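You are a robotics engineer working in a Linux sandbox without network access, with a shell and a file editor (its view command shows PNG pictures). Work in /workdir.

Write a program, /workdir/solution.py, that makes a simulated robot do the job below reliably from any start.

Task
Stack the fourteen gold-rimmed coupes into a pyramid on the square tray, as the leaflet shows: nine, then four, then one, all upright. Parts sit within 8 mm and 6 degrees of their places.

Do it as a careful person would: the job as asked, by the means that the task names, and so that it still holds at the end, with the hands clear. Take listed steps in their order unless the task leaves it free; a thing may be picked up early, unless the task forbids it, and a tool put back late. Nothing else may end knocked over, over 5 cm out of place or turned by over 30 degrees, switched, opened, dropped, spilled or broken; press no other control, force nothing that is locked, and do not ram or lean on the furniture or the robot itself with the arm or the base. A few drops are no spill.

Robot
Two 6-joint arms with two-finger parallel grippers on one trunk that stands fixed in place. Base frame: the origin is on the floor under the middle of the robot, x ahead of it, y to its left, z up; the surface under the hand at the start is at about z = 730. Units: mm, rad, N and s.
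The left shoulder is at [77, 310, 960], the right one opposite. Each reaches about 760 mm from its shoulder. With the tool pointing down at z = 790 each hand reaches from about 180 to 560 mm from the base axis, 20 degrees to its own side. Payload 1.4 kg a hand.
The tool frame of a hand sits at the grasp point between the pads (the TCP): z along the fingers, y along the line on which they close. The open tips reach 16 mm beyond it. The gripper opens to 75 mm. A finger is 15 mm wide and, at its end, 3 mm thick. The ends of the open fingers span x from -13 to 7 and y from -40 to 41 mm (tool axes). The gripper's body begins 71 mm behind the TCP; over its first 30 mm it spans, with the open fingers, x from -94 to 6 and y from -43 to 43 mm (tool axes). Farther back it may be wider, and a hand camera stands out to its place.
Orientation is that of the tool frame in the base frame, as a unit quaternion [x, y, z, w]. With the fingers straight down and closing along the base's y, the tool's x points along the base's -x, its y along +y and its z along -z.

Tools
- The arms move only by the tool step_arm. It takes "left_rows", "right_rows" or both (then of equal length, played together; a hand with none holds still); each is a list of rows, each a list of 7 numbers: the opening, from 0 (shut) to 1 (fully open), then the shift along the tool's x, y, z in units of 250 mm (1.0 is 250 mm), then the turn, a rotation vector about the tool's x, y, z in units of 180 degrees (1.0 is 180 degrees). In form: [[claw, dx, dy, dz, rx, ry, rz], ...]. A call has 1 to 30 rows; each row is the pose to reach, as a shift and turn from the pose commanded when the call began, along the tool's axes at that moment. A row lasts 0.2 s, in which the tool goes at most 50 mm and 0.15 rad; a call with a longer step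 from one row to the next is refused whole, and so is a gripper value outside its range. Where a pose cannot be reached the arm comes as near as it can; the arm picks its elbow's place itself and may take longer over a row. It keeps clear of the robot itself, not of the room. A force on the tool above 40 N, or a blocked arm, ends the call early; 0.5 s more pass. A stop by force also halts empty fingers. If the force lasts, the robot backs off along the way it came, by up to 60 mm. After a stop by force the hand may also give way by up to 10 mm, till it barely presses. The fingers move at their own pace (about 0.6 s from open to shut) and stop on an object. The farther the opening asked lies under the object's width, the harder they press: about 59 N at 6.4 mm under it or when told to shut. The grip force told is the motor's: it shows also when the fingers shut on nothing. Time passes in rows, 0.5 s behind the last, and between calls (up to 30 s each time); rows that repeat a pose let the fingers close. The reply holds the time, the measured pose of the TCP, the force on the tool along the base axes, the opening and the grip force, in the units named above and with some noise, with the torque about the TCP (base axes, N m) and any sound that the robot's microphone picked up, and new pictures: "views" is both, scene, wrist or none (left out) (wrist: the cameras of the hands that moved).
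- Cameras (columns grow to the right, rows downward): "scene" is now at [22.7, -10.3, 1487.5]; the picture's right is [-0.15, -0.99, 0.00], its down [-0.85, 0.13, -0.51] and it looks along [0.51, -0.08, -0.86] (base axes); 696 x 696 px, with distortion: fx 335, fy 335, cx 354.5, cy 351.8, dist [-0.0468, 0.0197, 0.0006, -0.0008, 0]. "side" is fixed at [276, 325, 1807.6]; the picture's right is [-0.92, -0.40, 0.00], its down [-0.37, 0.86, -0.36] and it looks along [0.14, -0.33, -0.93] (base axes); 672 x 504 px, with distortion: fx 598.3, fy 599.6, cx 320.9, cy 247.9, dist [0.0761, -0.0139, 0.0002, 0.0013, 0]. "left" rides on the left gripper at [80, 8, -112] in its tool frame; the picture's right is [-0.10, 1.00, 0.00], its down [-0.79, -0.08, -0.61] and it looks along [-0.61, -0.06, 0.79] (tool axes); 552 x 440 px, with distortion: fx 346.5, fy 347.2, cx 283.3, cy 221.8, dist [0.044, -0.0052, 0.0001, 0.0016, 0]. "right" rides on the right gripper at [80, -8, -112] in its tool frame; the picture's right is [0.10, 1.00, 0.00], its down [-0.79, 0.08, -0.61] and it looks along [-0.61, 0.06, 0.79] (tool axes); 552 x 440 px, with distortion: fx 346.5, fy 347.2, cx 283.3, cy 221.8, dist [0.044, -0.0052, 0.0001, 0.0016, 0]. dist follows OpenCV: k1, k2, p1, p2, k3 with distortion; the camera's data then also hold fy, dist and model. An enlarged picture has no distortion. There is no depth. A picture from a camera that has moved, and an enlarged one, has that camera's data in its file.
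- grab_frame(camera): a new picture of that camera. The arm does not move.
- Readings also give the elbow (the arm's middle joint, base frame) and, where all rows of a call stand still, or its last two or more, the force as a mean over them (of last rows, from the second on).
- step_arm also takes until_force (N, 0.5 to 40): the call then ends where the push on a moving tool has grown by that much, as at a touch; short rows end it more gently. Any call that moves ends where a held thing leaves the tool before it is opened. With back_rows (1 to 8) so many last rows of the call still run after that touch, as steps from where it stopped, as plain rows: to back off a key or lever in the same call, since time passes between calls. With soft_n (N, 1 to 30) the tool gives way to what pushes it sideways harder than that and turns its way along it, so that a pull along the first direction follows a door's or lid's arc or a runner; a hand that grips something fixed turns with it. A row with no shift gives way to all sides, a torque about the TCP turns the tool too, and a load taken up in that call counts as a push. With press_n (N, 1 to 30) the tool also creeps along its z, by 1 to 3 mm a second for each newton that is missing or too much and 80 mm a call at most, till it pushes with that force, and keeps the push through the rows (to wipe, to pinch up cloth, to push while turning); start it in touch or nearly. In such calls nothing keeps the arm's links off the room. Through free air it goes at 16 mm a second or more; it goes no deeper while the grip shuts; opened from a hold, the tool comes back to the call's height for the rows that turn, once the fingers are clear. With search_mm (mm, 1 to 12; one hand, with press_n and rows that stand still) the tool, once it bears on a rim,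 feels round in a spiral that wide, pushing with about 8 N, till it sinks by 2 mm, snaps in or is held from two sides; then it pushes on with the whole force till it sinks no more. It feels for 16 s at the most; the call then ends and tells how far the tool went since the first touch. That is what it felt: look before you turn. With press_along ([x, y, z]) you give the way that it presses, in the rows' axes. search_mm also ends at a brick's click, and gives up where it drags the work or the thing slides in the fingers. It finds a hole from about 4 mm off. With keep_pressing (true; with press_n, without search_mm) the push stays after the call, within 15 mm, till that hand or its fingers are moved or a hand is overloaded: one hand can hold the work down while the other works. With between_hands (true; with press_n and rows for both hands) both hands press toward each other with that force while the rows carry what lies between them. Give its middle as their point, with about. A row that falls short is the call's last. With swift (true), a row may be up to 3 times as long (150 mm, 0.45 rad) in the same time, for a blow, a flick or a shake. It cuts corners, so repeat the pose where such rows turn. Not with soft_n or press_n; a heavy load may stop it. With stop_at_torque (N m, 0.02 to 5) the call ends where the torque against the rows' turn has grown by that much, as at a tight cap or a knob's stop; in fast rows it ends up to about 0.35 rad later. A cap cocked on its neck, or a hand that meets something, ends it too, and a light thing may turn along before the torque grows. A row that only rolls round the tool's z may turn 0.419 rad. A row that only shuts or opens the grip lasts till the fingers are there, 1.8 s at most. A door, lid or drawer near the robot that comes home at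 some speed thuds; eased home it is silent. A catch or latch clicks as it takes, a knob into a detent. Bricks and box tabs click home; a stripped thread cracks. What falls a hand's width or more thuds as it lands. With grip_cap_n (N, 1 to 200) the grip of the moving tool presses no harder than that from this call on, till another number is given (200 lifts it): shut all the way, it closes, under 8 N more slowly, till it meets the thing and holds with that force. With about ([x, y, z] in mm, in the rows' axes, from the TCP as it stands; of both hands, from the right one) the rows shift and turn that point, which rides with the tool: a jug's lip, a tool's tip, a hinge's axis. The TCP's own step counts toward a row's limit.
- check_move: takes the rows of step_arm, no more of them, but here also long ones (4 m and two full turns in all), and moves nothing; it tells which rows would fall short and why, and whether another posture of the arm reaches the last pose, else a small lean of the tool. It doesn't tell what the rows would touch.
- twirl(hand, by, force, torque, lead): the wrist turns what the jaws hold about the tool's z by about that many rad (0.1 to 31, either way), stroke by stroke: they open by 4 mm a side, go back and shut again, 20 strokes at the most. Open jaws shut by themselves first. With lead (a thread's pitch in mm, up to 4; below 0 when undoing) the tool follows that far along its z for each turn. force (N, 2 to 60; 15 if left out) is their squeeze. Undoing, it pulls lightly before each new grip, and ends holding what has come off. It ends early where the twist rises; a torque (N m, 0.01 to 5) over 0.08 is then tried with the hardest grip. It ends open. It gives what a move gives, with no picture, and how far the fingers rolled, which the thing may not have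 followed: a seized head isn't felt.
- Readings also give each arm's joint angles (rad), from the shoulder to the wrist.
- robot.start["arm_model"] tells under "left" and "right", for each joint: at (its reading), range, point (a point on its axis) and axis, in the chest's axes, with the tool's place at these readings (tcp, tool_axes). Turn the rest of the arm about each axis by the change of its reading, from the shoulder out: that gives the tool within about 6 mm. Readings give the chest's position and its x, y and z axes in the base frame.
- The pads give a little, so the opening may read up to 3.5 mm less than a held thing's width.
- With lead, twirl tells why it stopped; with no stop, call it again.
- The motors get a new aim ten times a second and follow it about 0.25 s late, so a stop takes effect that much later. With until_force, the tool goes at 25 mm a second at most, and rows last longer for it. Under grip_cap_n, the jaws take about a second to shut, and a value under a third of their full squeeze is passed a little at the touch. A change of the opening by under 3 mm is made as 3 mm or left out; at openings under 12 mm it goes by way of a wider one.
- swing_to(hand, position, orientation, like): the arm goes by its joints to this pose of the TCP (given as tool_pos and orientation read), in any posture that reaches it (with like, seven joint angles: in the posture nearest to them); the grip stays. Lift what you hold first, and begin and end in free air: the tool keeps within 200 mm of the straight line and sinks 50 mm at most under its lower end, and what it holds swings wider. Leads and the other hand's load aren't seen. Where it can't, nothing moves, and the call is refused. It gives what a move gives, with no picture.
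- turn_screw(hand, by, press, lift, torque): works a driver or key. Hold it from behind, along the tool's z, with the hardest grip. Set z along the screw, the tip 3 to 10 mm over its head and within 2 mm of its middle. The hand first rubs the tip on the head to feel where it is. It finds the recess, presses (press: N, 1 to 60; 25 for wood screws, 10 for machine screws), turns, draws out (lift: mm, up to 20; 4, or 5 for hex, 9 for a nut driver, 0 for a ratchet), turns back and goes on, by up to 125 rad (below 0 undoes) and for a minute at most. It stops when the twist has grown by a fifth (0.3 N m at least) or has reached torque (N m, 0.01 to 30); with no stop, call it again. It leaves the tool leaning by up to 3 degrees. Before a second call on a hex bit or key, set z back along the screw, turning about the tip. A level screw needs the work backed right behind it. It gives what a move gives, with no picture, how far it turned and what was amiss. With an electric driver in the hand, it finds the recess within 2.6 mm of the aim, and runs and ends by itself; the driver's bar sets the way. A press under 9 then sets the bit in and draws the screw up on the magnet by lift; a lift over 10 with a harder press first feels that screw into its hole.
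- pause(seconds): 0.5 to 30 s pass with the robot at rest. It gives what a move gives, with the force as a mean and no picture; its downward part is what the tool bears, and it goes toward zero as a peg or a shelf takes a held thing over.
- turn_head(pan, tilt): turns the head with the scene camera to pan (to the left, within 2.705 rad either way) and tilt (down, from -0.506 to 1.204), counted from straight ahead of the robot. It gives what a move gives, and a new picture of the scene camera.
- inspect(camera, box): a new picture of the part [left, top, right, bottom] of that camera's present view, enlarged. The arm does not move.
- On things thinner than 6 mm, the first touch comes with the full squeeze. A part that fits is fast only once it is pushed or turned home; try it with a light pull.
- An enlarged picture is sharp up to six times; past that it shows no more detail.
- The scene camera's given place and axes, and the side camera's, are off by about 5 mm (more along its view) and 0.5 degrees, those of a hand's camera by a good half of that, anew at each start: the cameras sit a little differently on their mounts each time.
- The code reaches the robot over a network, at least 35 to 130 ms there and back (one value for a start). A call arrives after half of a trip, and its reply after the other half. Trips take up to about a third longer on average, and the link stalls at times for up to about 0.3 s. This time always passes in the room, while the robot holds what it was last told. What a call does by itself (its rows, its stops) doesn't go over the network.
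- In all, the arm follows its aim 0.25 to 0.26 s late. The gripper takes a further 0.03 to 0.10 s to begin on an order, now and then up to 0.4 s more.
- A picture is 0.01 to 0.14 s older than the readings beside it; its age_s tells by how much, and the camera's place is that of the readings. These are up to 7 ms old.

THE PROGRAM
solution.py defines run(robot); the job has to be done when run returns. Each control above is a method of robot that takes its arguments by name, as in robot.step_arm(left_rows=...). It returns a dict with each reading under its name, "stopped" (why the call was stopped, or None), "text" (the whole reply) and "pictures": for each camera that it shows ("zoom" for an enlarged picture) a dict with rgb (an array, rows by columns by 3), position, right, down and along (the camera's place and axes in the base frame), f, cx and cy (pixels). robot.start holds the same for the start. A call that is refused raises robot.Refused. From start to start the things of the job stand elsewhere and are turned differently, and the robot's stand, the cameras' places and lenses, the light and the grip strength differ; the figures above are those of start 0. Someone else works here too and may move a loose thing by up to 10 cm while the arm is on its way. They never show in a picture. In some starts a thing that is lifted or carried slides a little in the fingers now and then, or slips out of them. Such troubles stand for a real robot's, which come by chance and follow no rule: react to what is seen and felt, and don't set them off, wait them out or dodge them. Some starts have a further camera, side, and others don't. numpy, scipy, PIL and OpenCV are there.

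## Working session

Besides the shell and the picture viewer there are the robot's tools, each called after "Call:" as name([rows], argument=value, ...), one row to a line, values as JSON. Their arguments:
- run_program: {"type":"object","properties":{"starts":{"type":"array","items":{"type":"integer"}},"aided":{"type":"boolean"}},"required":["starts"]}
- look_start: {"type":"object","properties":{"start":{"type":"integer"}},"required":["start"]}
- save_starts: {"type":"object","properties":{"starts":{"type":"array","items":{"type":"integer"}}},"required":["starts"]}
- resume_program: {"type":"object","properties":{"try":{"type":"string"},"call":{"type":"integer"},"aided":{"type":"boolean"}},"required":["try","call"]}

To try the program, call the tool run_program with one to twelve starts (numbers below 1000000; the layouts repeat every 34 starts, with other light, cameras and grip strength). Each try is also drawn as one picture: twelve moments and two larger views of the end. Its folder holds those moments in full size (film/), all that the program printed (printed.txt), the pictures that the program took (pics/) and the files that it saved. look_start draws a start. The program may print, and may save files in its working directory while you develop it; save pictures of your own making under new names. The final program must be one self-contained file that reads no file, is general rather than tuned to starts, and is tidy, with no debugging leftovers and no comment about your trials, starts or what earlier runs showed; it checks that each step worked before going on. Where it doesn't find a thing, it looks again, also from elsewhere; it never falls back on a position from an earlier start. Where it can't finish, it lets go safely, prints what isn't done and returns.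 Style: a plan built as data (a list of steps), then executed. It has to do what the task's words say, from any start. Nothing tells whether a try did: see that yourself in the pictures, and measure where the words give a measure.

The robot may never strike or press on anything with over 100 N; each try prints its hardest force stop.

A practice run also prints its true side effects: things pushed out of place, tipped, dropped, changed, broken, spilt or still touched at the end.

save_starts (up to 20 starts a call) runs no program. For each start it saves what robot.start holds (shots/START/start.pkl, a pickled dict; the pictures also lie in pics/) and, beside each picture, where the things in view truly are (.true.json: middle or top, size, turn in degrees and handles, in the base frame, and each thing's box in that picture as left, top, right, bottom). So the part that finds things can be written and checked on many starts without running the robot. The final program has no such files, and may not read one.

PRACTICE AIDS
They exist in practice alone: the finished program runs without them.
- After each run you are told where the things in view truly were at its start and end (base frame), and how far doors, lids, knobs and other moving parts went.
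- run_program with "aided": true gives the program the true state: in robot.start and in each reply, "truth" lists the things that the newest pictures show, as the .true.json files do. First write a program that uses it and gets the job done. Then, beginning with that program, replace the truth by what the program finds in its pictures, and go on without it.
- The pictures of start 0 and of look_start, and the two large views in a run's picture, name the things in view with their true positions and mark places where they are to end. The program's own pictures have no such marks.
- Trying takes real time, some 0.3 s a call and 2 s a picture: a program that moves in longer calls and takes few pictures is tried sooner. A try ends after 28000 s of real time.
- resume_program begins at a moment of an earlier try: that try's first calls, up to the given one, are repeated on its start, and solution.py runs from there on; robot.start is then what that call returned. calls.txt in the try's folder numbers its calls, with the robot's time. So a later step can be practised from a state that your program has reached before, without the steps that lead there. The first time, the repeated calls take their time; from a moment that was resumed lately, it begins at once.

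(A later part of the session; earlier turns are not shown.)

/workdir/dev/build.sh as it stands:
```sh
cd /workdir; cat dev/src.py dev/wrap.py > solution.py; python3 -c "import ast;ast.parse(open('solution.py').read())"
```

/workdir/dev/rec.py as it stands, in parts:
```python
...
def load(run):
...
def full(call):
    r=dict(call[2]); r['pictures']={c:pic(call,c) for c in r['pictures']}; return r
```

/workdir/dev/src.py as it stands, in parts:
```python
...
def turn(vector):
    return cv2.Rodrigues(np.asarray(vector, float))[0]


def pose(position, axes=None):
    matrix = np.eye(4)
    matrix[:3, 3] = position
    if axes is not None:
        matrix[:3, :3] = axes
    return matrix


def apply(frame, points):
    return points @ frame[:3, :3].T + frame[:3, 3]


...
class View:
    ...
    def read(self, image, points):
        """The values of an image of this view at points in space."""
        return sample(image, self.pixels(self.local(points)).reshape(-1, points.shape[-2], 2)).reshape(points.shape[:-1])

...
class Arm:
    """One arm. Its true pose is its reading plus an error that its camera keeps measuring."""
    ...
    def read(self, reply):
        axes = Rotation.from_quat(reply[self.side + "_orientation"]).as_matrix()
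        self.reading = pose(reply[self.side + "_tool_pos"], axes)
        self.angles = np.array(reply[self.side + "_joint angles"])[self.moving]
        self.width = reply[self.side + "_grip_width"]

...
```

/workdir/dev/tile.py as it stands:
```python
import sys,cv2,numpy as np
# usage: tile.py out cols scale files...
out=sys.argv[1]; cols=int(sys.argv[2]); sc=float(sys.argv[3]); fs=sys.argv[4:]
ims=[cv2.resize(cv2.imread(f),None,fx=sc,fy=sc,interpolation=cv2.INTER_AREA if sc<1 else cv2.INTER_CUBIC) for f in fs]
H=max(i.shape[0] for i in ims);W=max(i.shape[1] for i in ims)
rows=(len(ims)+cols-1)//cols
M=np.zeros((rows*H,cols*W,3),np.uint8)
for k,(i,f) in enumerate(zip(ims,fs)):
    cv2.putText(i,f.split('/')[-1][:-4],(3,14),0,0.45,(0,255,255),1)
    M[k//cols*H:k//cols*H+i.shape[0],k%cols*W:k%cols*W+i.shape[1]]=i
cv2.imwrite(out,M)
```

```bash
cd /workdir && grep -n "^\[\(11[0-9]\|12[0-9]\|13[0-9]\|14[0-2]\) " runs/018_start32/log.txt | grep -v "locate\|held 1\|held 0" | cut -c1-200; cat > dev/t.py <<'E'
import sys,pickle,numpy as np
np.set_printoptions(precision=1,suppress=True,linewidth=200)
for run,a,b,side in (('018_start32',115,120,'left'),('018_start12',249,254,'left'),('016_start27',139,144,'right')):
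    C=pickle.load(open(f'runs/{run}/calls.pkl','rb'))
    for i in range(a,b):
        n,k,r=C[i]
        if n=='step_arm' and side+'_rows' in k: print(i,len(k[side+'_rows']),np.array(r[side+'_tool_pos']),r[side+'_ft_force'],r[side+'_grip_width'],r[side+'_gripper_force'],r['clock'],np.array(r[side+'_joint angles'])*1000)
E
python3 dev/t.py
```

```text
166:[110 198s]   width 60.5
169:[111 200s]   carry [-1.99  1.41 -1.3 ] 1.08 held [-10.61   0.41 -10.13] 60.5
172:[112 201s]   carry [-2.77  1.82  1.34] 0.59 held [-10.61   0.35 -10.15] 60.5
175:[113 204s]   carry [-1.38  1.16 -0.23] 0.46 held [-11.05   0.3   -9.45] 60.5
178:[114 207s]   carry [-0.19  1.27 -0.19] 0.13 held [-11.85   0.    -8.7 ] 60.5
181:[115 210s]   lower 16 [-1.07 -0.58 15.26] [-0.09 -0.32 -0.17] held [-12.23  -0.08  -8.19] lag [-1.94  1.53  0.46]
184:[116 211s]   lower 4.5 [ 0.28 -0.48  6.17] [-0.07 -0.36 -0.14] held [-12.04  -0.07  -8.29] lag [-1.79  0.87  2.28]
187:[117 213s]   lower -1 [-0.41 -0.01 -0.04] [-0.    0.31  0.16] held [-11.61   0.03  -8.89] lag [-1.79  0.58  2.81]
188:[121 223s] view_tray 0.84 [0.01 0.06]
189:[123 223s] survey loose 10 fallen 0 placed [(3.2, -0.3, 0.6, 0.86), (-0.1, -1.1, 0.3, 0.88), (2.0, -2.0, 0.3, 0.85), (2.5, 8.0, 0.2, 0.97)]
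190:[124 223s] TEXT check_move ['every row is in reach']
191:[124 223s] CHOSE middle row, middle left [488.77 -46.92 823.57] [ 25.   -14.98 -36.79] 14.51 13.97 [[489.0, -47.0, 847.0], [481.0, -51.0, 847.0]] 0.85
193:[125 230s]    rim 0.85 [ 0.45  0.05 -1.35] [-0.13  0.88  0.06]
194:[125 230s]   pick 52.0 [-0.46  0.59 -1.48] [0.52 0.2  0.26] [-0.93  0.31  1.03]
196:[126 232s]    rim 0.89 [ 0.02 -0.03  0.25] [-0.01  0.87  0.  ]
197:[126 232s]   pick 32 [-0.42  0.18 -2.94] [ 0.12 -0.02 -0.01] [-0.85  0.27  0.79]
199:[127 235s]    rim 0.79 [-0.34 -0.15  1.17] [-0.01 -0.39  0.01]
200:[127 235s]   pick 0 [ 1.   -0.5   0.53] [-0.03 -0.02 -0.06] [-0.11 -0.09 -0.13]
201:[129 237s]   width 60.5
204:[130 238s]   carry [-3.39  2.37 -9.48] 0.9 held [-11.61   0.01  -8.77] 60.5
207:[131 241s]   carry [-4.27  0.    0.89] 0.99 held [-11.8    0.11  -8.49] 60.5
210:[132 243s]   lower 16 [ 1.45 -1.48 24.09] [-0.5  -0.37 -0.07] held [-11.53   0.06  -8.77] lag [-2.97 -0.27  0.18]
213:[133 244s]   lower 16 [ 0.41  0.74 15.36] [ 0.24 -0.32  0.03] held [-11.71   0.07  -8.55] lag [-2.39 -0.36 -0.17]
216:[134 246s]   lower 4.5 [-0.34  1.26  5.8 ] [-0.15 -0.2  -0.02] held [-11.38   0.27  -8.78] lag [-2.03  0.48  0.86]
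219:[135 248s]   lower 4.5 [0.51 0.94 4.63] [-0.07 -0.35 -0.  ] held [-11.81   0.02  -8.29] lag [-1.73  0.84  1.53]
222:[136 249s]   lower -1 [ 0.1   0.89 -0.26] [0.02 0.05 0.01] held [-11.66   0.09  -8.58] lag [-1.11  0.93  1.91]
223:[140 259s] view_tray 0.85 [ 0.04 -0.05]
224:[142 259s] survey loose 10 fallen 0 placed [(3.2, -0.3, 0.7, 0.88), (-0.1, -1.1, 0.4, 0.89), (2.0, -2.0, 0.2, 0.86), (0.3, 1.9, 0.0, 1.0)]
115 7 [477.4 -50.6 825.4] [-2.0, 2.5, -0.1] 60.5 23.7 209.5 [ 696.  984.    0.  998.  744. 1578.   63.]
116 6 [478.7 -51.4 816.5] [0.2, -0.7, -0.1] 60.5 23.5 211.3 [ 696. 1000.    0. 1005.  721. 1580.   63.]
117 5 [478.7 -51.1 809.9] [-1.7, 1.2, 0.3] 60.5 24.0 212.9 [ 696. 1016.    0.  998.  719. 1583.   68.]
118 2 [480.1 -51.8 810.2] [-0.3, 0.5, 0.5] 74.5 0.2 214.2 [ 696. 1016.    0.  998.  712. 1583.   68.]
119 8 [475.7 -47.3 853.8] [-6.1, 5.1, -1.4] 74.5 0.0 216.3 [ 695.  962.    0.  923.  853. 1585.   66.]
249 4 [463.2 -20.6 899.3] [-0.6, -0.1, -1.6] 60.4 23.4 457.8 [ 672.  796.    0. 1044.  899. 1560.  -30.]
250 5 [462.5 -20.  896.8] [1.5, -1.9, 0.4] 60.4 23.3 459.4 [ 672.  789.    0. 1066.  878. 1560.  -31.]
251 2 [462.8 -20.3 896.9] [1.6, -1.9, 0.1] 75.0 0.1 460.7 [ 672.  789.    0. 1066.  876. 1560.  -31.]
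252 8 [461.  -18.7 949. ] [-0.8, -0.4, 0.0] 75.0 0.0 462.9 [ 670.  771.    0.  892. 1056. 1560.  -31.]
253 27 [220.6 451.1 993.5] [-1.1, -3.6, -3.0] 75.0 0.1 468.9 [-745. -318.    0. 2030. 1117. 1588.   16.]
139 4 [ 429.5 -132.   813.6] [0.4, 0.3, -1.4] 60.0 22.5 275.3 [ 389.  442.    0. 2019.  206. 1415. -248.]
140 4 [ 431.3 -131.5  812.6] [-0.2, 0.6, 0.6] 60.0 22.4 276.8 [ 387.  443.    0. 2025.  188. 1414. -248.]
141 4 [ 429.7 -132.1  810.7] [-0.1, 1.1, 0.7] 60.0 22.7 278.3 [ 387.  443.    0. 2032.  182. 1410. -248.]
142 2 [ 428.8 -132.1  810.2] [-0.6, -0.1, 0.6] 74.9 0.1 279.5 [ 386.  443.    0. 2035.  182. 1405. -250.]
143 8 [ 424.1 -134.7  856.9] [0.3, -0.1, -0.8] 74.9 0.0 281.7 [ 384.  332.    0. 1974.  361. 1405. -250.]
```

```bash
cd /workdir && sed -n 114,121p runs/018_start32/calls.txt | cut -c1-200; cat > solution.py <<'E'
def run(robot):
    z=[[1,0,0,0,0,0,0]]
    robot.grab_frame(camera="left")
    r=robot.step_arm(left_rows=z*2,grip_cap_n=25.0,views="wrist"); print(r['text'])
E
```

```text
114 207.4 s step_arm
115 209.5 s step_arm
116 211.3 s step_arm
117 212.9 s step_arm
118 214.2 s step_arm
119 216.3 s step_arm
120 222.7 s step_arm
121 222.7 s inspect
```

Call:
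resume_program(try="018_start32", call=117, aided=true)

```text
start 32: the program ran to its end; ended at 214 s after 2 calls; force stops 0; side effects: ct coupe is still touched; picture: runs/019_start32/film.png
truly, at the start (base frame, mm): square drip tray middle [485.0, -55.0, 737.0], turned -97.0 degrees; gold-rimmed coupe middle [316.0, 132.0, 774.0], turned -70.0 degrees; gold-rimmed coupe middle [430.0, 128.0, 774.0], turned -90.0 degrees; gold-rimmed coupe middle [595.0, 135.0, 774.0], turned -93.0 degrees; gold-rimmed coupe middle [349.0, 233.0, 774.0], turned -105.0 degrees; gold-rimmed coupe middle [457.0, 235.0, 774.0], turned -90.0 degrees; gold-rimmed coupe middle [558.0, 232.0, 774.0], turned -83.0 degrees; gold-rimmed coupe middle [430.0, 331.0, 774.0], turned -80.0 degrees; gold-rimmed coupe middle [321.0, -260.0, 774.0], turned -83.0 degrees; gold-rimmed coupe middle [421.0, -240.0, 774.0], turned -91.0 degrees; gold-rimmed coupe middle [602.0, -239.0, 774.0], turned -102.0 degrees; gold-rimmed coupe middle [328.0, -359.0, 774.0], turned -100.0 degrees; gold-rimmed coupe middle [419.0, -349.0, 774.0], turned -102.0 degrees; gold-rimmed coupe middle [589.0, -377.0, 774.0], turned -112.0 degrees; gold-rimmed coupe middle [439.0, -480.0, 774.0], turned -99.0 degrees; riser tube middle [520.0, -690.0, 825.0], turned -90.0 degrees
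truly, at the end (base frame, mm): square drip tray middle [485.0, -55.0, 737.0], turned -97.0 degrees; gold-rimmed coupe middle [487.0, -47.0, 779.0], turned -45.0 degrees; gold-rimmed coupe middle [558.0, 2.0, 779.0], turned -122.0 degrees; gold-rimmed coupe middle [595.0, 135.0, 774.0], turned -93.0 degrees; gold-rimmed coupe middle [349.0, 233.0, 774.0], turned -105.0 degrees; gold-rimmed coupe middle [457.0, 235.0, 774.0], turned -90.0 degrees; gold-rimmed coupe middle [558.0, 232.0, 774.0], turned -83.0 degrees; gold-rimmed coupe middle [430.0, 331.0, 774.0], turned -80.0 degrees; gold-rimmed coupe middle [553.0, -62.0, 779.0], turned -66.0 degrees; gold-rimmed coupe middle [545.0, -130.0, 779.0], turned -45.0 degrees; gold-rimmed coupe middle [602.0, -239.0, 774.0], turned -102.0 degrees; gold-rimmed coupe middle [328.0, -359.0, 774.0], turned -100.0 degrees; gold-rimmed coupe middle [419.0, -349.0, 774.0], turned -102.0 degrees; gold-rimmed coupe middle [589.0, -377.0, 774.0], turned -112.0 degrees; gold-rimmed coupe middle [439.0, -480.0, 774.0], turned -99.0 degrees; leaflet middle [748.0, 41.0, 863.0], turned -88.0 degrees
clock: 214.2
left_tool_pos: [480.1, -51.8, 810.3]
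left_orientation: [0.301, 0.931, -0.071, 0.193]
left_ft_force: [0.4, -0.4, 0.5]
left_mean force: [0.71, -0.13, 0.42]
left_wrist_torque: [-0.01, -0.01, -0.05]
left_grip_width: 74.5
left_gripper_force: 0.5
left_joint angles: [0.696, 1.016, 0.0, 0.998, 0.712, 1.583, 0.068]
left_elbow: [247.9, 142.9, 1099.1]
right_tool_pos: [218.1, -453.8, 985.1]
right_orientation: [0.36, 0.922, -0.044, 0.137]
right_ft_force: [-0.6, 0.3, -0.5]
right_mean force: [-0.09, 0.3, -0.38]
right_wrist_torque: [-0.04, -0.03, 0.03]
right_grip_width: 75.0
right_gripper_force: 0.0
right_joint angles: [-0.785, -0.297, 0.0, 2.047, 1.105, 1.541, -0.037]
right_elbow: [18.9, -258.8, 1212.1]
left joints allow a turn about the tool's z of: [2.094, -1.92]
chest position: [-0.1, 0.1, 960.1]
chest axes: [[1.0, 0.0, 0.0], [0.0, 1.0, 0.0], [0.0, 0.0, 1.0]]
head pan, tilt: [-0.099, 0.998]
```

```bash
cd /workdir && ls runs/019_start32/pics; python3 -c "
import cv2,glob,numpy as np
F=sorted(glob.glob('runs/019_start32/pics/*left.png'))[-2:]
cv2.imwrite('dev/o.png',np.hstack([cv2.resize(cv2.imread(f)[100:360,130:440],None,fx=1.6,fy=1.6) for f in F]))"
```

```text
144_left.json
144_left.png
146_left.json
146_left.png
147_left.json
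147_left.png
```

View /workdir/dev/o.png

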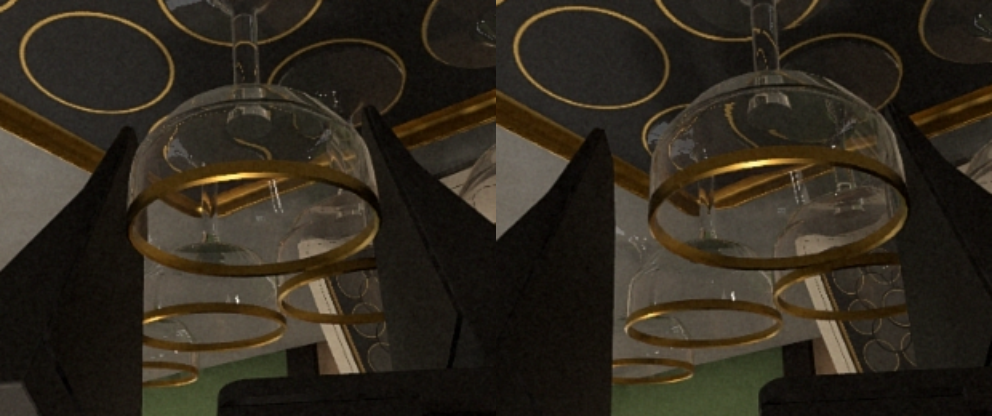

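```bash
cd /workdir && cat > solution.py <<'E'
import numpy as np
def run(robot):
    def go(o,n=2,**k):
        r=robot.step_arm(left_rows=[[o,0,0,0,0,0,0]]*n,views="wrist",**k)
        p=np.array(r['left_tool_pos'])
        T=[t for t in r['truth'] if 'coupe' in str(t.get('name',t))]
        t=min(T,key=lambda t:np.linalg.norm(np.array(t['middle'])-p))
        print(o,k,p,r['left_grip_width'],r['left_gripper_force'],t['middle'],r['clock'])
    go(0)
    go(0,grip_cap_n=6)
    go(0,grip_cap_n=2)
    go(0.87)
    go(0.93)
    go(1)
E
```

```text
(no output)
```

Call:
resume_program(try="018_start32", call=117, aided=true)

```text
start 32: the program crashed; ended at 214 s after 1 calls; force stops 0; side effects: ct coupe is still touched; picture: runs/020_start32/film.png
truly, at the start (base frame, mm): square drip tray middle [485.0, -55.0, 737.0], turned -97.0 degrees; gold-rimmed coupe middle [316.0, 132.0, 774.0], turned -70.0 degrees; gold-rimmed coupe middle [430.0, 128.0, 774.0], turned -90.0 degrees; gold-rimmed coupe middle [595.0, 135.0, 774.0], turned -93.0 degrees; gold-rimmed coupe middle [349.0, 233.0, 774.0], turned -105.0 degrees; gold-rimmed coupe middle [457.0, 235.0, 774.0], turned -90.0 degrees; gold-rimmed coupe middle [558.0, 232.0, 774.0], turned -83.0 degrees; gold-rimmed coupe middle [430.0, 331.0, 774.0], turned -80.0 degrees; gold-rimmed coupe middle [321.0, -260.0, 774.0], turned -83.0 degrees; gold-rimmed coupe middle [421.0, -240.0, 774.0], turned -91.0 degrees; gold-rimmed coupe middle [602.0, -239.0, 774.0], turned -102.0 degrees; gold-rimmed coupe middle [328.0, -359.0, 774.0], turned -100.0 degrees; gold-rimmed coupe middle [419.0, -349.0, 774.0], turned -102.0 degrees; gold-rimmed coupe middle [589.0, -377.0, 774.0], turned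 -112.0 degrees; gold-rimmed coupe middle [439.0, -480.0, 774.0], turned -99.0 degrees; riser tube middle [520.0, -690.0, 825.0], turned -90.0 degrees
truly, at the end (base frame, mm): square drip tray middle [485.0, -55.0, 737.0], turned -97.0 degrees; gold-rimmed coupe middle [484.0, -54.0, 779.0], turned -37.0 degrees; gold-rimmed coupe middle [558.0, 2.0, 779.0], turned -122.0 degrees; gold-rimmed coupe middle [595.0, 135.0, 774.0], turned -93.0 degrees; gold-rimmed coupe middle [349.0, 233.0, 774.0], turned -105.0 degrees; gold-rimmed coupe middle [457.0, 235.0, 774.0], turned -90.0 degrees; gold-rimmed coupe middle [558.0, 232.0, 774.0], turned -83.0 degrees; gold-rimmed coupe middle [430.0, 331.0, 774.0], turned -80.0 degrees; gold-rimmed coupe middle [553.0, -62.0, 779.0], turned -66.0 degrees; gold-rimmed coupe middle [545.0, -130.0, 779.0], turned -45.0 degrees; gold-rimmed coupe middle [602.0, -239.0, 774.0], turned -102.0 degrees; gold-rimmed coupe middle [328.0, -359.0, 774.0], turned -100.0 degrees; gold-rimmed coupe middle [419.0, -349.0, 774.0], turned -102.0 degrees; gold-rimmed coupe middle [589.0, -377.0, 774.0], turned -112.0 degrees; gold-rimmed coupe middle [439.0, -480.0, 774.0], turned -99.0 degrees; leaflet middle [748.0, 41.0, 863.0], turned -88.0 degrees
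Traceback (most recent call last):
  File "solution.py", line 9, in run
    go(0)
    ~~^^^
  File "solution.py", line 7, in go
    t=min(T,key=lambda t:np.linalg.norm(np.array(t['middle'])-p))
  File "solution.py", line 7, in <lambda>
    t=min(T,key=lambda t:np.linalg.norm(np.array(t['middle'])-p))
                                                 ~^^^^^^^^^^
KeyError: 'middle'
```

```bash
cd /workdir && head -c 400 $(ls shots/0/pics/*scene.true.json | head -1); cat > solution.py <<'E'
import numpy as np
def run(robot):
    def go(o,n=2,**k):
        r=robot.step_arm(left_rows=[[o,0,0,0,0,0,0]]*n,views="wrist",**k)
        p=np.array(r['left_tool_pos'])
        T=[v for t in r['truth'] if 'coupe' in str(t) for v in t.values() if isinstance(v,list) and len(v)==3 and v[2]>700]
        t=min(T,key=lambda t:np.linalg.norm(np.array(t)-p))
        print(o,k,p,r['left_grip_width'],r['left_gripper_force'],t,r['clock'])
    go(0)
    go(0,grip_cap_n=6)
    go(0,grip_cap_n=2)
    go(0.87)
    go(0.93)
    go(1)
E
```

```text
{"time_s": 0.0, "things": [{"name": "square drip tray", "centre": [465.0, -46.0, 737.0], "size": [236.0, 236.0, 14.0], "yaw": -88.0, "tilt": 0, "foot_top_z": [730.0, 744.0], "box": [292, 315, 397, 408]}, {"name": "gold-rimmed coupe", "centre": [293.0, 128.0, 774.0], "size": [62.0, 62.0, 88.0], "yaw": -92.0, "tilt": 0, "foot_top_z": [730.0, 818.0], "box": [255, 406, 289, 445]}, {"name": "gold-rimme
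```

Call:
resume_program(try="018_start32", call=117, aided=true)

```text
start 32: the program ran to its end; ended at 220 s after 6 calls; force stops 0; side effects: none; picture: runs/021_start32/film.png
truly, at the start (base frame, mm): square drip tray middle [485.0, -55.0, 737.0], turned -97.0 degrees; gold-rimmed coupe middle [316.0, 132.0, 774.0], turned -70.0 degrees; gold-rimmed coupe middle [430.0, 128.0, 774.0], turned -90.0 degrees; gold-rimmed coupe middle [595.0, 135.0, 774.0], turned -93.0 degrees; gold-rimmed coupe middle [349.0, 233.0, 774.0], turned -105.0 degrees; gold-rimmed coupe middle [457.0, 235.0, 774.0], turned -90.0 degrees; gold-rimmed coupe middle [558.0, 232.0, 774.0], turned -83.0 degrees; gold-rimmed coupe middle [430.0, 331.0, 774.0], turned -80.0 degrees; gold-rimmed coupe middle [321.0, -260.0, 774.0], turned -83.0 degrees; gold-rimmed coupe middle [421.0, -240.0, 774.0], turned -91.0 degrees; gold-rimmed coupe middle [602.0, -239.0, 774.0], turned -102.0 degrees; gold-rimmed coupe middle [328.0, -359.0, 774.0], turned -100.0 degrees; gold-rimmed coupe middle [419.0, -349.0, 774.0], turned -102.0 degrees; gold-rimmed coupe middle [589.0, -377.0, 774.0], turned -112.0 degrees; gold-rimmed coupe middle [439.0, -480.0, 774.0], turned -99.0 degrees; riser tube middle [520.0, -690.0, 825.0], turned -90.0 degrees
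truly, at the end (base frame, mm): square drip tray middle [485.0, -55.0, 737.0], turned -97.0 degrees; gold-rimmed coupe middle [485.0, -52.0, 779.0], turned -38.0 degrees; gold-rimmed coupe middle [558.0, 2.0, 779.0], turned -122.0 degrees; gold-rimmed coupe middle [595.0, 135.0, 774.0], turned -93.0 degrees; gold-rimmed coupe middle [349.0, 233.0, 774.0], turned -105.0 degrees; gold-rimmed coupe middle [457.0, 235.0, 774.0], turned -90.0 degrees; gold-rimmed coupe middle [558.0, 232.0, 774.0], turned -83.0 degrees; gold-rimmed coupe middle [430.0, 331.0, 774.0], turned -80.0 degrees; gold-rimmed coupe middle [553.0, -62.0, 779.0], turned -66.0 degrees; gold-rimmed coupe middle [545.0, -130.0, 779.0], turned -45.0 degrees; gold-rimmed coupe middle [602.0, -239.0, 774.0], turned -102.0 degrees; gold-rimmed coupe middle [328.0, -359.0, 774.0], turned -100.0 degrees; gold-rimmed coupe middle [419.0, -349.0, 774.0], turned -102.0 degrees; gold-rimmed coupe middle [589.0, -377.0, 774.0], turned -112.0 degrees; gold-rimmed coupe middle [439.0, -480.0, 774.0], turned -99.0 degrees; leaflet middle [748.0, 41.0, 863.0], turned -88.0 degrees
0 {} [478.9 -51.1 809.8] 60.5 24.2 [484.0, -54.0, 779.0] 213.9
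0 {'grip_cap_n': 6} [479.2 -51.2 809.9] 60.7 6.9 [484.0, -54.0, 779.0] 214.9
0 {'grip_cap_n': 2} [479.3 -51.2 809.8] 60.7 6.4 [484.0, -54.0, 779.0] 215.8
0.87 {} [480.1 -52.  809.1] 65.7 0.0 [485.0, -52.0, 779.0] 217.3
0.93 {} [480.2 -51.8 809.1] 69.7 0.2 [485.0, -52.0, 779.0] 218.5
1 {} [480.3 -51.8 809. ] 74.8 0.1 [485.0, -52.0, 779.0] 219.6
```

```bash
cd /workdir && cat > solution.py <<'E'
import numpy as np
def run(robot):
    def go(o,n=2,**k):
        r=robot.step_arm(left_rows=[[o,0,0,0,0,0,0]]*n,views="wrist",**k)
        p=np.array(r['left_tool_pos'])
        t=min([t['centre'] for t in r['truth'] if 'coupe' in t['name']],key=lambda t:np.linalg.norm(np.array(t)-p))
        print(o,k,p,r['left_grip_width'],r['left_gripper_force'],t,r['clock'])
    go((robot.start['left_grip_width']+4)/75,grip_cap_n=25)
    go(1,grip_cap_n=25)
E
```

```text
(no output)
```

Call:
resume_program(try="018_start12", call=250, aided=true)

```text
start 12: the program ran to its end; ended at 462 s after 2 calls; force stops 0; side effects: none; picture: runs/022_start12/film.png
truly, at the start (base frame, mm): square drip tray middle [428.0, -58.0, 737.0], turned -95.0 degrees; gold-rimmed coupe middle [346.0, 127.0, 774.0], turned -72.0 degrees; gold-rimmed coupe middle [447.0, 134.0, 774.0], turned -91.0 degrees; gold-rimmed coupe middle [536.0, 133.0, 774.0], turned -70.0 degrees; gold-rimmed coupe middle [325.0, 218.0, 774.0], turned -79.0 degrees; gold-rimmed coupe middle [447.0, 223.0, 774.0], turned -90.0 degrees; gold-rimmed coupe middle [598.0, 245.0, 774.0], turned -76.0 degrees; gold-rimmed coupe middle [405.0, 322.0, 774.0], turned -58.0 degrees; gold-rimmed coupe middle [322.0, -245.0, 774.0], turned -91.0 degrees; gold-rimmed coupe middle [421.0, -257.0, 774.0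], turned -71.0 degrees; gold-rimmed coupe middle [552.0, -248.0, 774.0], turned -65.0 degrees; gold-rimmed coupe middle [297.0, -333.0, 774.0], turned -103.0 degrees; gold-rimmed coupe middle [394.0, -357.0, 774.0], turned -70.0 degrees; gold-rimmed coupe middle [585.0, -362.0, 774.0], turned -88.0 degrees; gold-rimmed coupe middle [391.0, -467.0, 774.0], turned -126.0 degrees; leaflet middle [739.0, -121.0, 863.0], turned -93.0 degrees
truly, at the end (base frame, mm): square drip tray middle [428.0, -58.0, 737.0], turned -95.0 degrees; gold-rimmed coupe middle [427.0, -58.0, 779.0], turned -74.0 degrees; gold-rimmed coupe middle [500.0, 4.0, 779.0], turned -158.0 degrees; gold-rimmed coupe middle [365.0, 16.0, 779.0], turned -103.0 degrees; gold-rimmed coupe middle [434.0, 9.0, 779.0], turned -112.0 degrees; gold-rimmed coupe middle [359.0, -52.0, 779.0], turned -111.0 degrees; gold-rimmed coupe middle [598.0, 245.0, 774.0], turned -76.0 degrees; gold-rimmed coupe middle [463.0, -24.0, 867.0], turned -105.0 degrees; gold-rimmed coupe middle [495.0, -63.0, 779.0], turned -113.0 degrees; gold-rimmed coupe middle [421.0, -125.0, 779.0], turned -37.0 degrees; gold-rimmed coupe middle [552.0, -248.0, 774.0], turned -65.0 degrees; gold-rimmed coupe middle [490.0, -130.0, 779.0], turned 1.0 degrees; gold-rimmed coupe middle [354.0, -120.0, 779.0], turned -19.0 degrees; gold-rimmed coupe middle [585.0, -362.0, 774.0], turned -88.0 degrees; gold-rimmed coupe middle [391.0, -467.0, 774.0], turned -126.0 degrees; leaflet middle [739.0, -121.0, 863.0], turned -93.0 degrees
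0.8586666666666667 {'grip_cap_n': 25} [463.  -20.5 896.8] 64.4 0.1 [463.0, -24.0, 867.0] 460.4
1 {'grip_cap_n': 25} [463.4 -20.8 896.8] 75.0 0.1 [463.0, -24.0, 867.0] 461.6
```

```bash
cd /workdir && sh dev/build.sh; cat dev/show.py | head -20; python3 dev/show.py 0.8 3 017_start14:619 017_start15:307 017_start22:251; ls runs/017_start22/film | head -20
```

```text
import sys,subprocess; sys.path.insert(0,'dev'); from rec import *
# show.py scale cols run:call ...
fs=[];cache={}
for a in sys.argv[3:]:
    run,n=a.split(':'); calls=cache.setdefault(run,load('runs/'+run))
    fs+=[p['file'] for p in calls[int(n)][2]['pictures'].values()]
subprocess.run(['python3','dev/tile.py','dev/o.png',sys.argv[2],sys.argv[1]]+fs)
00_0s.png
01_97s.png
02_197s.png
03_474s.png
04_701s.png
05_808s.png
06_905s.png
07_970s.png
08_1014s.png
09_1056s.png
10_1092s.png
11_1129s.png
```

View /workdir/dev/o.png

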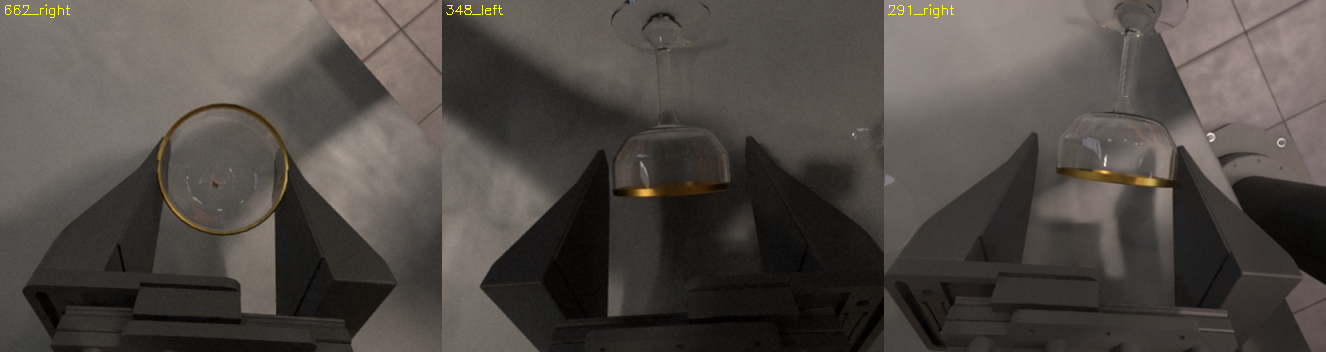

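```bash
cd /workdir && cat > dev/t.py <<'E'
import sys,pickle,numpy as np,types
sys.path.insert(0,'dev'); from src import *; import rec
np.set_printoptions(precision=2,suppress=True,linewidth=200)
def joints(arm,angles):
    frame=np.eye(4);P=[]
    for p,a,q in zip(arm.points,arm.axes,angles-arm.zero):
        P.append(apply(frame,p)); s=turn(a*q); frame=frame@pose(p-s@p,s)
    return np.array(P)
for run,i,side in (('017_start15',307,'left'),('017_start22',251,'right')):
    C=rec.load('runs/'+run); arm=Arm(types.SimpleNamespace(start=rec.full(C[0])),side); arm.read(C[i][2])
    print(arm.angles,arm.reading[:3,3],arm.reading[:3,2],C[i][2][side+'_ft_force']); print(joints(arm,arm.angles).round().tolist())
print(arm.limits.T)
E
python3 dev/t.py; grep -l "leant\|struck\|rammed" runs/0*/log.txt; grep -h "TEXT step" runs/017*/log.txt | sed 's/.*TEXT//; s/[0-9]\+/N/g' | sort | uniq -c
```

```text
[ 0.53  1.11  1.22  1.17  2.01 -0.67] [427.4 195.4 766.9] [-0.06  0.53 -0.85] [0.4, -0.5, 1.7]
[[60.0, 300.0, 919.0], [77.0, 290.0, 960.0], [281.0, 170.0, 1078.0], [471.0, 59.0, 954.0], [480.0, 53.0, 871.0], [446.0, 90.0, 855.0]]
[ 0.31  0.76  1.98  0.85  1.97 -0.59] [ 298.8 -314.4  769.5] [-0.27 -0.5  -0.82] [-0.4, -1.4, 4.4]
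[[60.0, -300.0, 919.0], [79.0, -294.0, 960.0], [252.0, -237.0, 1151.0], [395.0, -191.0, 948.0], [397.0, -190.0, 864.0], [354.0, -219.0, 852.0]]
[[-2.58 -1.54  0.03 -1.54  0.03 -2.06]
 [ 3.02  2.06  3.05  1.54  3.11  2.06]]
runs/017_start15/log.txt
runs/017_start21/log.txt
runs/017_start22/log.txt
      1  step_arm ["right hand out of reach, approached as far as the arm can: row N (row N: the arm can't take that pose from this posture; short by N.N mm and N.N rad)"]
      2  step_arm ['heard: crash']
      1  step_arm ['heard: thud']
      1  step_arm ['stopped in row N (right hand): the held thing left the tool; the commanded pose is now the measured one']
      5  step_arm ['the left forearm leant on something, up to N N']
      6  step_arm ['the right forearm leant on something, up to N N']
```

```bash
cd /workdir && grep -n "TEXT step\|INJECT\|RIGHTING\|TURNING" runs/017_start22/log.txt | cut -c1-200 | tail -9;  sed -n 816,903p runs/017_start21/log.txt | grep -v "locate\|held [01]\|fallen?\|view_tray\| rim " | cut -c1-330
```

```text
395:[250 438s] TEXT step_arm ['the right forearm leant on something, up to 13 N']
399:[251 440s] TEXT step_arm ['the right forearm leant on something, up to 12 N']
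403:[252 441s] TEXT step_arm ['the right forearm leant on something, up to 16 N']
404:[253 443s] TEXT step_arm ['the right forearm leant on something, up to 15 N']
410:[265 449s] RIGHTING right [ 0.79  0.   -0.62] [ 291.83 -305.58  765.93] 56.78 [ 309.26 -307.31  821.47] 58.3
566:[339 601s] INJECT [ 445.65 -350.67  734.97] 104.65
567:[342 609s] TEXT step_arm ['heard: crash']
644:[454 731s] INJECT [482.53 322.58 734.97] -101.12
645:[457 739s] TEXT step_arm ['heard: crash']
[626 976s] RIGHTING right [-0.64  0.   -0.77] [ 312.64 -267.88  765.61] -113.02 [ 315.88 -270.25  821.07] 66.61
[627 990s]   pick 52.0 [-0.11  0.09  2.14] [-0.86  0.09  0.91] [-0.37 -0.26  0.2 ]
[628 992s]   pick 32 [-1.12  0.11 -2.49] [-0.33  0.32  0.35] [-0.28 -0.14  0.04]
[629 996s]   pick 0 [-1.54  2.14  1.52] [ 0.29 -0.17 -0.92] [-0.21 -0.11  0.01]
[630 998s]   pick 0 [ 0.76 -0.76  1.11] [ 0.59 -0.32 -0.3 ] [-0.19 -0.16  0.04]
[632 1000s]   width 59.1
[633 1002s] NOLOCATE 1 0.01
[633 1002s]   carry [-4.35 -0.05 -3.86] 86.51 held [ 2.63  0.18 -5.21] 59.1
[634 1006s] NOLOCATE 0 0.0
[634 1006s]   carry [0.67 0.39 0.66] 2.54 held [ 3.23  0.26 -5.34] 59.1
[635 1009s] NOLOCATE 0 0.0
[635 1009s]   lower 16 [-0.44  0.46 18.86] [-0.7   0.64  0.03] held [ 3.2   0.3  -5.33] lag [ 0.86  0.66 -0.24]
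[636 1011s] NOLOCATE 0 0.0
[636 1011s]   lower 4.5 [ 0.41 -1.04  4.78] [-0.13  0.26  0.11] held [ 3.22  0.32 -5.36] lag [ 2.    0.55 -0.17]
[637 1012s] NOLOCATE 0 0.0
[637 1012s]   lower -1 [ 0.13 -0.7   4.11] [-0.05  0.36  0.  ] held [ 3.22  0.31 -5.37] lag [2.71 0.38 4.92]
[638 1014s] NOLOCATE 0 0.0
[638 1014s]   lower 0 [-0.67  0.17  3.57] [0.1  0.23 0.22] held [ 3.24  0.31 -5.41] lag [ 2.3  -0.21  8.43]
[639 1015s] NOLOCATE 0 0.0
[639 1015s]   lower 4.5 [-0.4   0.55  3.8 ] [-0.15  0.27  0.02] held [ 3.26  0.32 -5.43] lag [ 1.66 -0.38  7.7 ]
[640 1016s] NOLOCATE 0 0.0
[640 1016s]   lower -1 [-0.42  1.31  3.16] [-0.07 -0.13  0.15] held [ 3.28  0.32 -5.47] lag [ 0.3  -0.27 11.81]
[641 1018s] NOLOCATE 0 0.0
[641 1018s]   lower 0 [-3.25  0.2   3.13] [ 0.13 -0.61  0.24] held [ 3.41  0.31 -5.61] lag [-1.16 -3.22 14.77]
[642 1020s] NOLOCATE 0 0.0
[642 1020s]   lower 4.5 [-2.66 -0.3   3.16] [ 0.7  -0.24  0.16] held [ 3.46  0.28 -5.63] lag [-2.02 -5.75 13.39]
[643 1021s] NOLOCATE 0 0.0
[643 1021s]   lower 4.5 [-0.59  0.29  3.19] [ 0.52  0.01 -0.2 ] held [ 3.48  0.27 -5.64] lag [-2.56 -6.16 12.05]
[644 1022s] NOLOCATE 0 0.0
[644 1022s]   lower -1 [-0.51  0.64  2.96] [ 0.34 -0.13 -0.32] held [ 3.54  0.26 -5.67] lag [-3.41 -6.37 15.94]
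[645 1024s] TEXT step_arm ['the right forearm leant on something, up to 8 N']
[645 1024s] NOLOCATE 0 0.0
[645 1024s]   lower 0 [-0.63  0.45  2.79] [ 0.17 -0.14  0.21] held [ 3.58  0.26 -5.7 ] lag [-4.04 -6.75 18.7 ]
[646 1025s] TEXT step_arm ["right hand out of reach, approached as far as the arm can: row 1 (row 1: the arm can't take that pose from this posture; short by 0.0 mm and 0.052 rad)"]
[648 1034s] TEXT step_arm ['the right forearm leant on something, up to 5 N']
[659 1034s] survey loose 5 fallen 0 placed [(4.2, 0.9, 0.2, 0.93), (2.6, 0.5, 0.1, 0.9), (-0.5, -1.2, 0.4, 1.0), (-1.8, 1.7, 0.2, 0.99), (-0.8, 1.1, 0.2, 0.86), (-1.8, -1.7, 0.3, 0.99), (0.0, 0.7, 0.4, 0.96)]
[674 1046s] survey loose 4 fallen 0 placed [(4.2, 0.9, 0.2, 0.93), (2.6, 0.5, 0.1, 0.9), (-0.7, -1.3, 0.5, 0.92), (-1.8, 1.5, 0.3, 1.0), (-0.8, 1.1, 0.2, 0.86), (-1.9, -1.7, 0.5, 0.94), (-0.1, 0.4, 0.5, 0.94)]
[687 1056s] survey loose 6 fallen 0 placed [(4.2, 0.9, 0.2, 0.93), (2.6, 0.5, 0.1, 0.9), (-0.3, -1.2, 0.3, 1.0), (-1.6, 1.9, 0.4, 0.97), (-0.7, 1.4, 0.2, 0.86), (-1.6, -1.6, 0.3, 1.0), (0.3, 1.0, 0.4, 0.96)]
[700 1065s] survey loose 5 fallen 0 placed [(4.2, 0.9, 0.2, 0.93), (2.6, 0.5, 0.1, 0.9), (-0.6, -1.2, 0.5, 1.0), (-1.8, 1.7, 0.2, 0.97), (-0.7, 1.4, 0.2, 0.86), (-1.8, -1.7, 0.3, 0.99), (0.0, 0.7, 0.2, 0.94)]
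[700 1065s] TROUBLE set a coupe: front row, middle the right arm stopped: it fell short
[701 1065s] TEXT check_move ['every row is in reach']
```

```bash
cd /workdir && cp dev/src.py dev/src_v5.py; grep -v "note(" dev/src.py | awk '{if(length>100)a++; if(length>110)b++; if(length>120)c++}END{print a,b,c}'; grep -h "fallen?" runs/017*/log.txt | python3 -c "
import sys,numpy as np,collections
C=collections.Counter()
for l in sys.stdin:
    T=eval(l[l.rindex('[('):]); g,s=max(T,key=sum); C[(int(g*10),int(s*20))]+=1
print('share/0.05 ->',*[f'{s:3d}' for s in range(21)])
for g in range(11): print('glass',g/10,'   ',*[f'{C[g,s]:3d}' for s in range(21)])"; for s in 15 16 21; do grep "fallen?\|survey" runs/017_start$s/log.txt | tail -7 | cut -c1-110; done
```

```text
60 19 4
share/0.05 ->   0   1   2   3   4   5   6   7   8   9  10  11  12  13  14  15  16  17  18  19  20
glass 0.0       0   0   0   0   0   0   0   0   0   0   0   0   0   0   0   0   0   0   0   0   0
glass 0.1       0   0   0   0   0   0   0   0   0   0   0   0   0   0   0   0   0   0   0   0   0
glass 0.2       0   0   0   0   0   0   0   0   0   0   0   0   0   0   0   0   0   0   0   0   0
glass 0.3       0   0   0   0   1   0   0   0   0   0   0   0   0   0   0   0   0   0   0   0   0
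glass 0.4       0   1   0   1   0   2   2   0   0   0   0   0   0   0   0   0   0   0   0   0   0
glass 0.5       0   0   0   0   0   2   3   0   0   0   0   0   0   0   0   0   0   0   0   0   0
glass 0.6       0   0   3  29   4   2   0   0   0   1   0   2   0   0   0   0   0   0   0   0   1
glass 0.7       0   0   2   6  28  35  16   1   0   0   1   1   1   0   0   0   5   2   1   0  16
glass 0.8       0   0   0   1  15   4   3   8   5   1   3   9   3   2   1   0   1   1   0   0  11
glass 0.9       0   0   2   3   8  10   2   6   4   0   0  28  24  11   2   1   1   0   0   1  53
glass 1.0       0   0   0   0   0   0   0   0   0   0   0   0   0   0   0   0   0   0   0   0   3
[1214 1580s] fallen? [169.71 518.31 763.09] -14.57 [(0.39, 0.28), (0.51, 0.29)]
[1215 1580s] fallen? [ 729.61 -152.38  763.23] 21.46 [(0.82, 0.24), (0.48, 0.29)]
[1215 1580s] survey loose 0 fallen 1 placed [(1.9, -0.2, 0.3, 0.85), (4.2, -0.5, 0.5, 0.79), (1.2, -1.5, 0.4, 
[1224 1588s] fallen? [566.28  72.65 762.86] -111.57 [(0.97, 0.25), (0.98, 1.0)]
[1224 1588s] survey loose 0 fallen 1 placed [(1.9, -0.2, 0.3, 0.85), (4.2, -0.5, 0.5, 0.79), (1.2, -1.5, 0.4, 
[1233 1596s] fallen? [567.86  73.15 762.8 ] -111.58 [(0.96, 0.26), (0.99, 1.0)]
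[1233 1596s] survey loose 0 fallen 1 placed [(1.9, -0.2, 0.3, 0.85), (4.2, -0.5, 0.5, 0.79), (1.2, -1.5, 0.4, 
[757 1134s] fallen? [ 661.74 -243.64  761.94] -159.26 [(0.38, 0.28), (0.6, 0.19)]
[757 1134s] survey loose 0 fallen 0 placed [(1.8, 0.4, 0.1, 0.92), (2.7, 0.9, 0.2, 0.89), (1.2, -1.1, 0.2, 0.9
[765 1141s] survey loose 0 fallen 0 placed [(1.8, 0.4, 0.1, 0.92), (2.7, 0.9, 0.2, 0.89), (1.2, -1.1, 0.2, 0.9
[774 1149s] fallen? [ 661.4  -243.07  761.91] -158.66 [(0.36, 0.25), (0.63, 0.18)]
[775 1149s] fallen? [ 719.49 -217.08  761.95] 19.55 [(0.76, 0.21), (0.44, 0.26)]
[776 1149s] fallen? [492.48 -22.24 761.92] 82.9 [(0.91, 0.18), (0.82, 0.12)]
[776 1149s] survey loose 0 fallen 0 placed [(1.8, 0.4, 0.1, 0.92), (2.7, 0.9, 0.2, 0.89), (1.2, -1.1, 0.2, 0.9
[1333 1739s] survey loose 0 fallen 0 placed [(4.2, 1.0, 0.2, 0.93), (2.6, 0.5, 0.1, 0.9), (-0.7, -1.3, 0.5, 0.
[1342 1748s] survey loose 0 fallen 0 placed [(4.2, 0.9, 0.2, 0.93), (2.6, 0.5, 0.1, 0.9), (-0.7, -1.3, 0.5, 0.
[1351 1757s] survey loose 0 fallen 0 placed [(4.2, 0.9, 0.2, 0.93), (2.6, 0.5, 0.1, 0.9), (-0.7, -1.3, 0.5, 0.
[1361 1769s] survey loose 0 fallen 0 placed [(4.2, 0.9, 0.2, 0.93), (2.6, 0.5, 0.1, 0.9), (-0.7, -1.3, 0.5, 0.
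[1374 1777s] fallen? [ 703.32 -210.79  765.61] -34.37 [(0.55, 0.25), (0.73, 0.25)]
[1374 1777s] survey loose 0 fallen 0 placed [(4.2, 1.0, 0.2, 0.93), (2.6, 0.5, 0.1, 0.9), (-0.7, -1.3, 0.5, 0.
[1383 1786s] survey loose 0 fallen 0 placed [(4.2, 0.9, 0.2, 0.93), (2.6, 0.5, 0.1, 0.9), (-0.7, -1.3, 0.5, 0.
```

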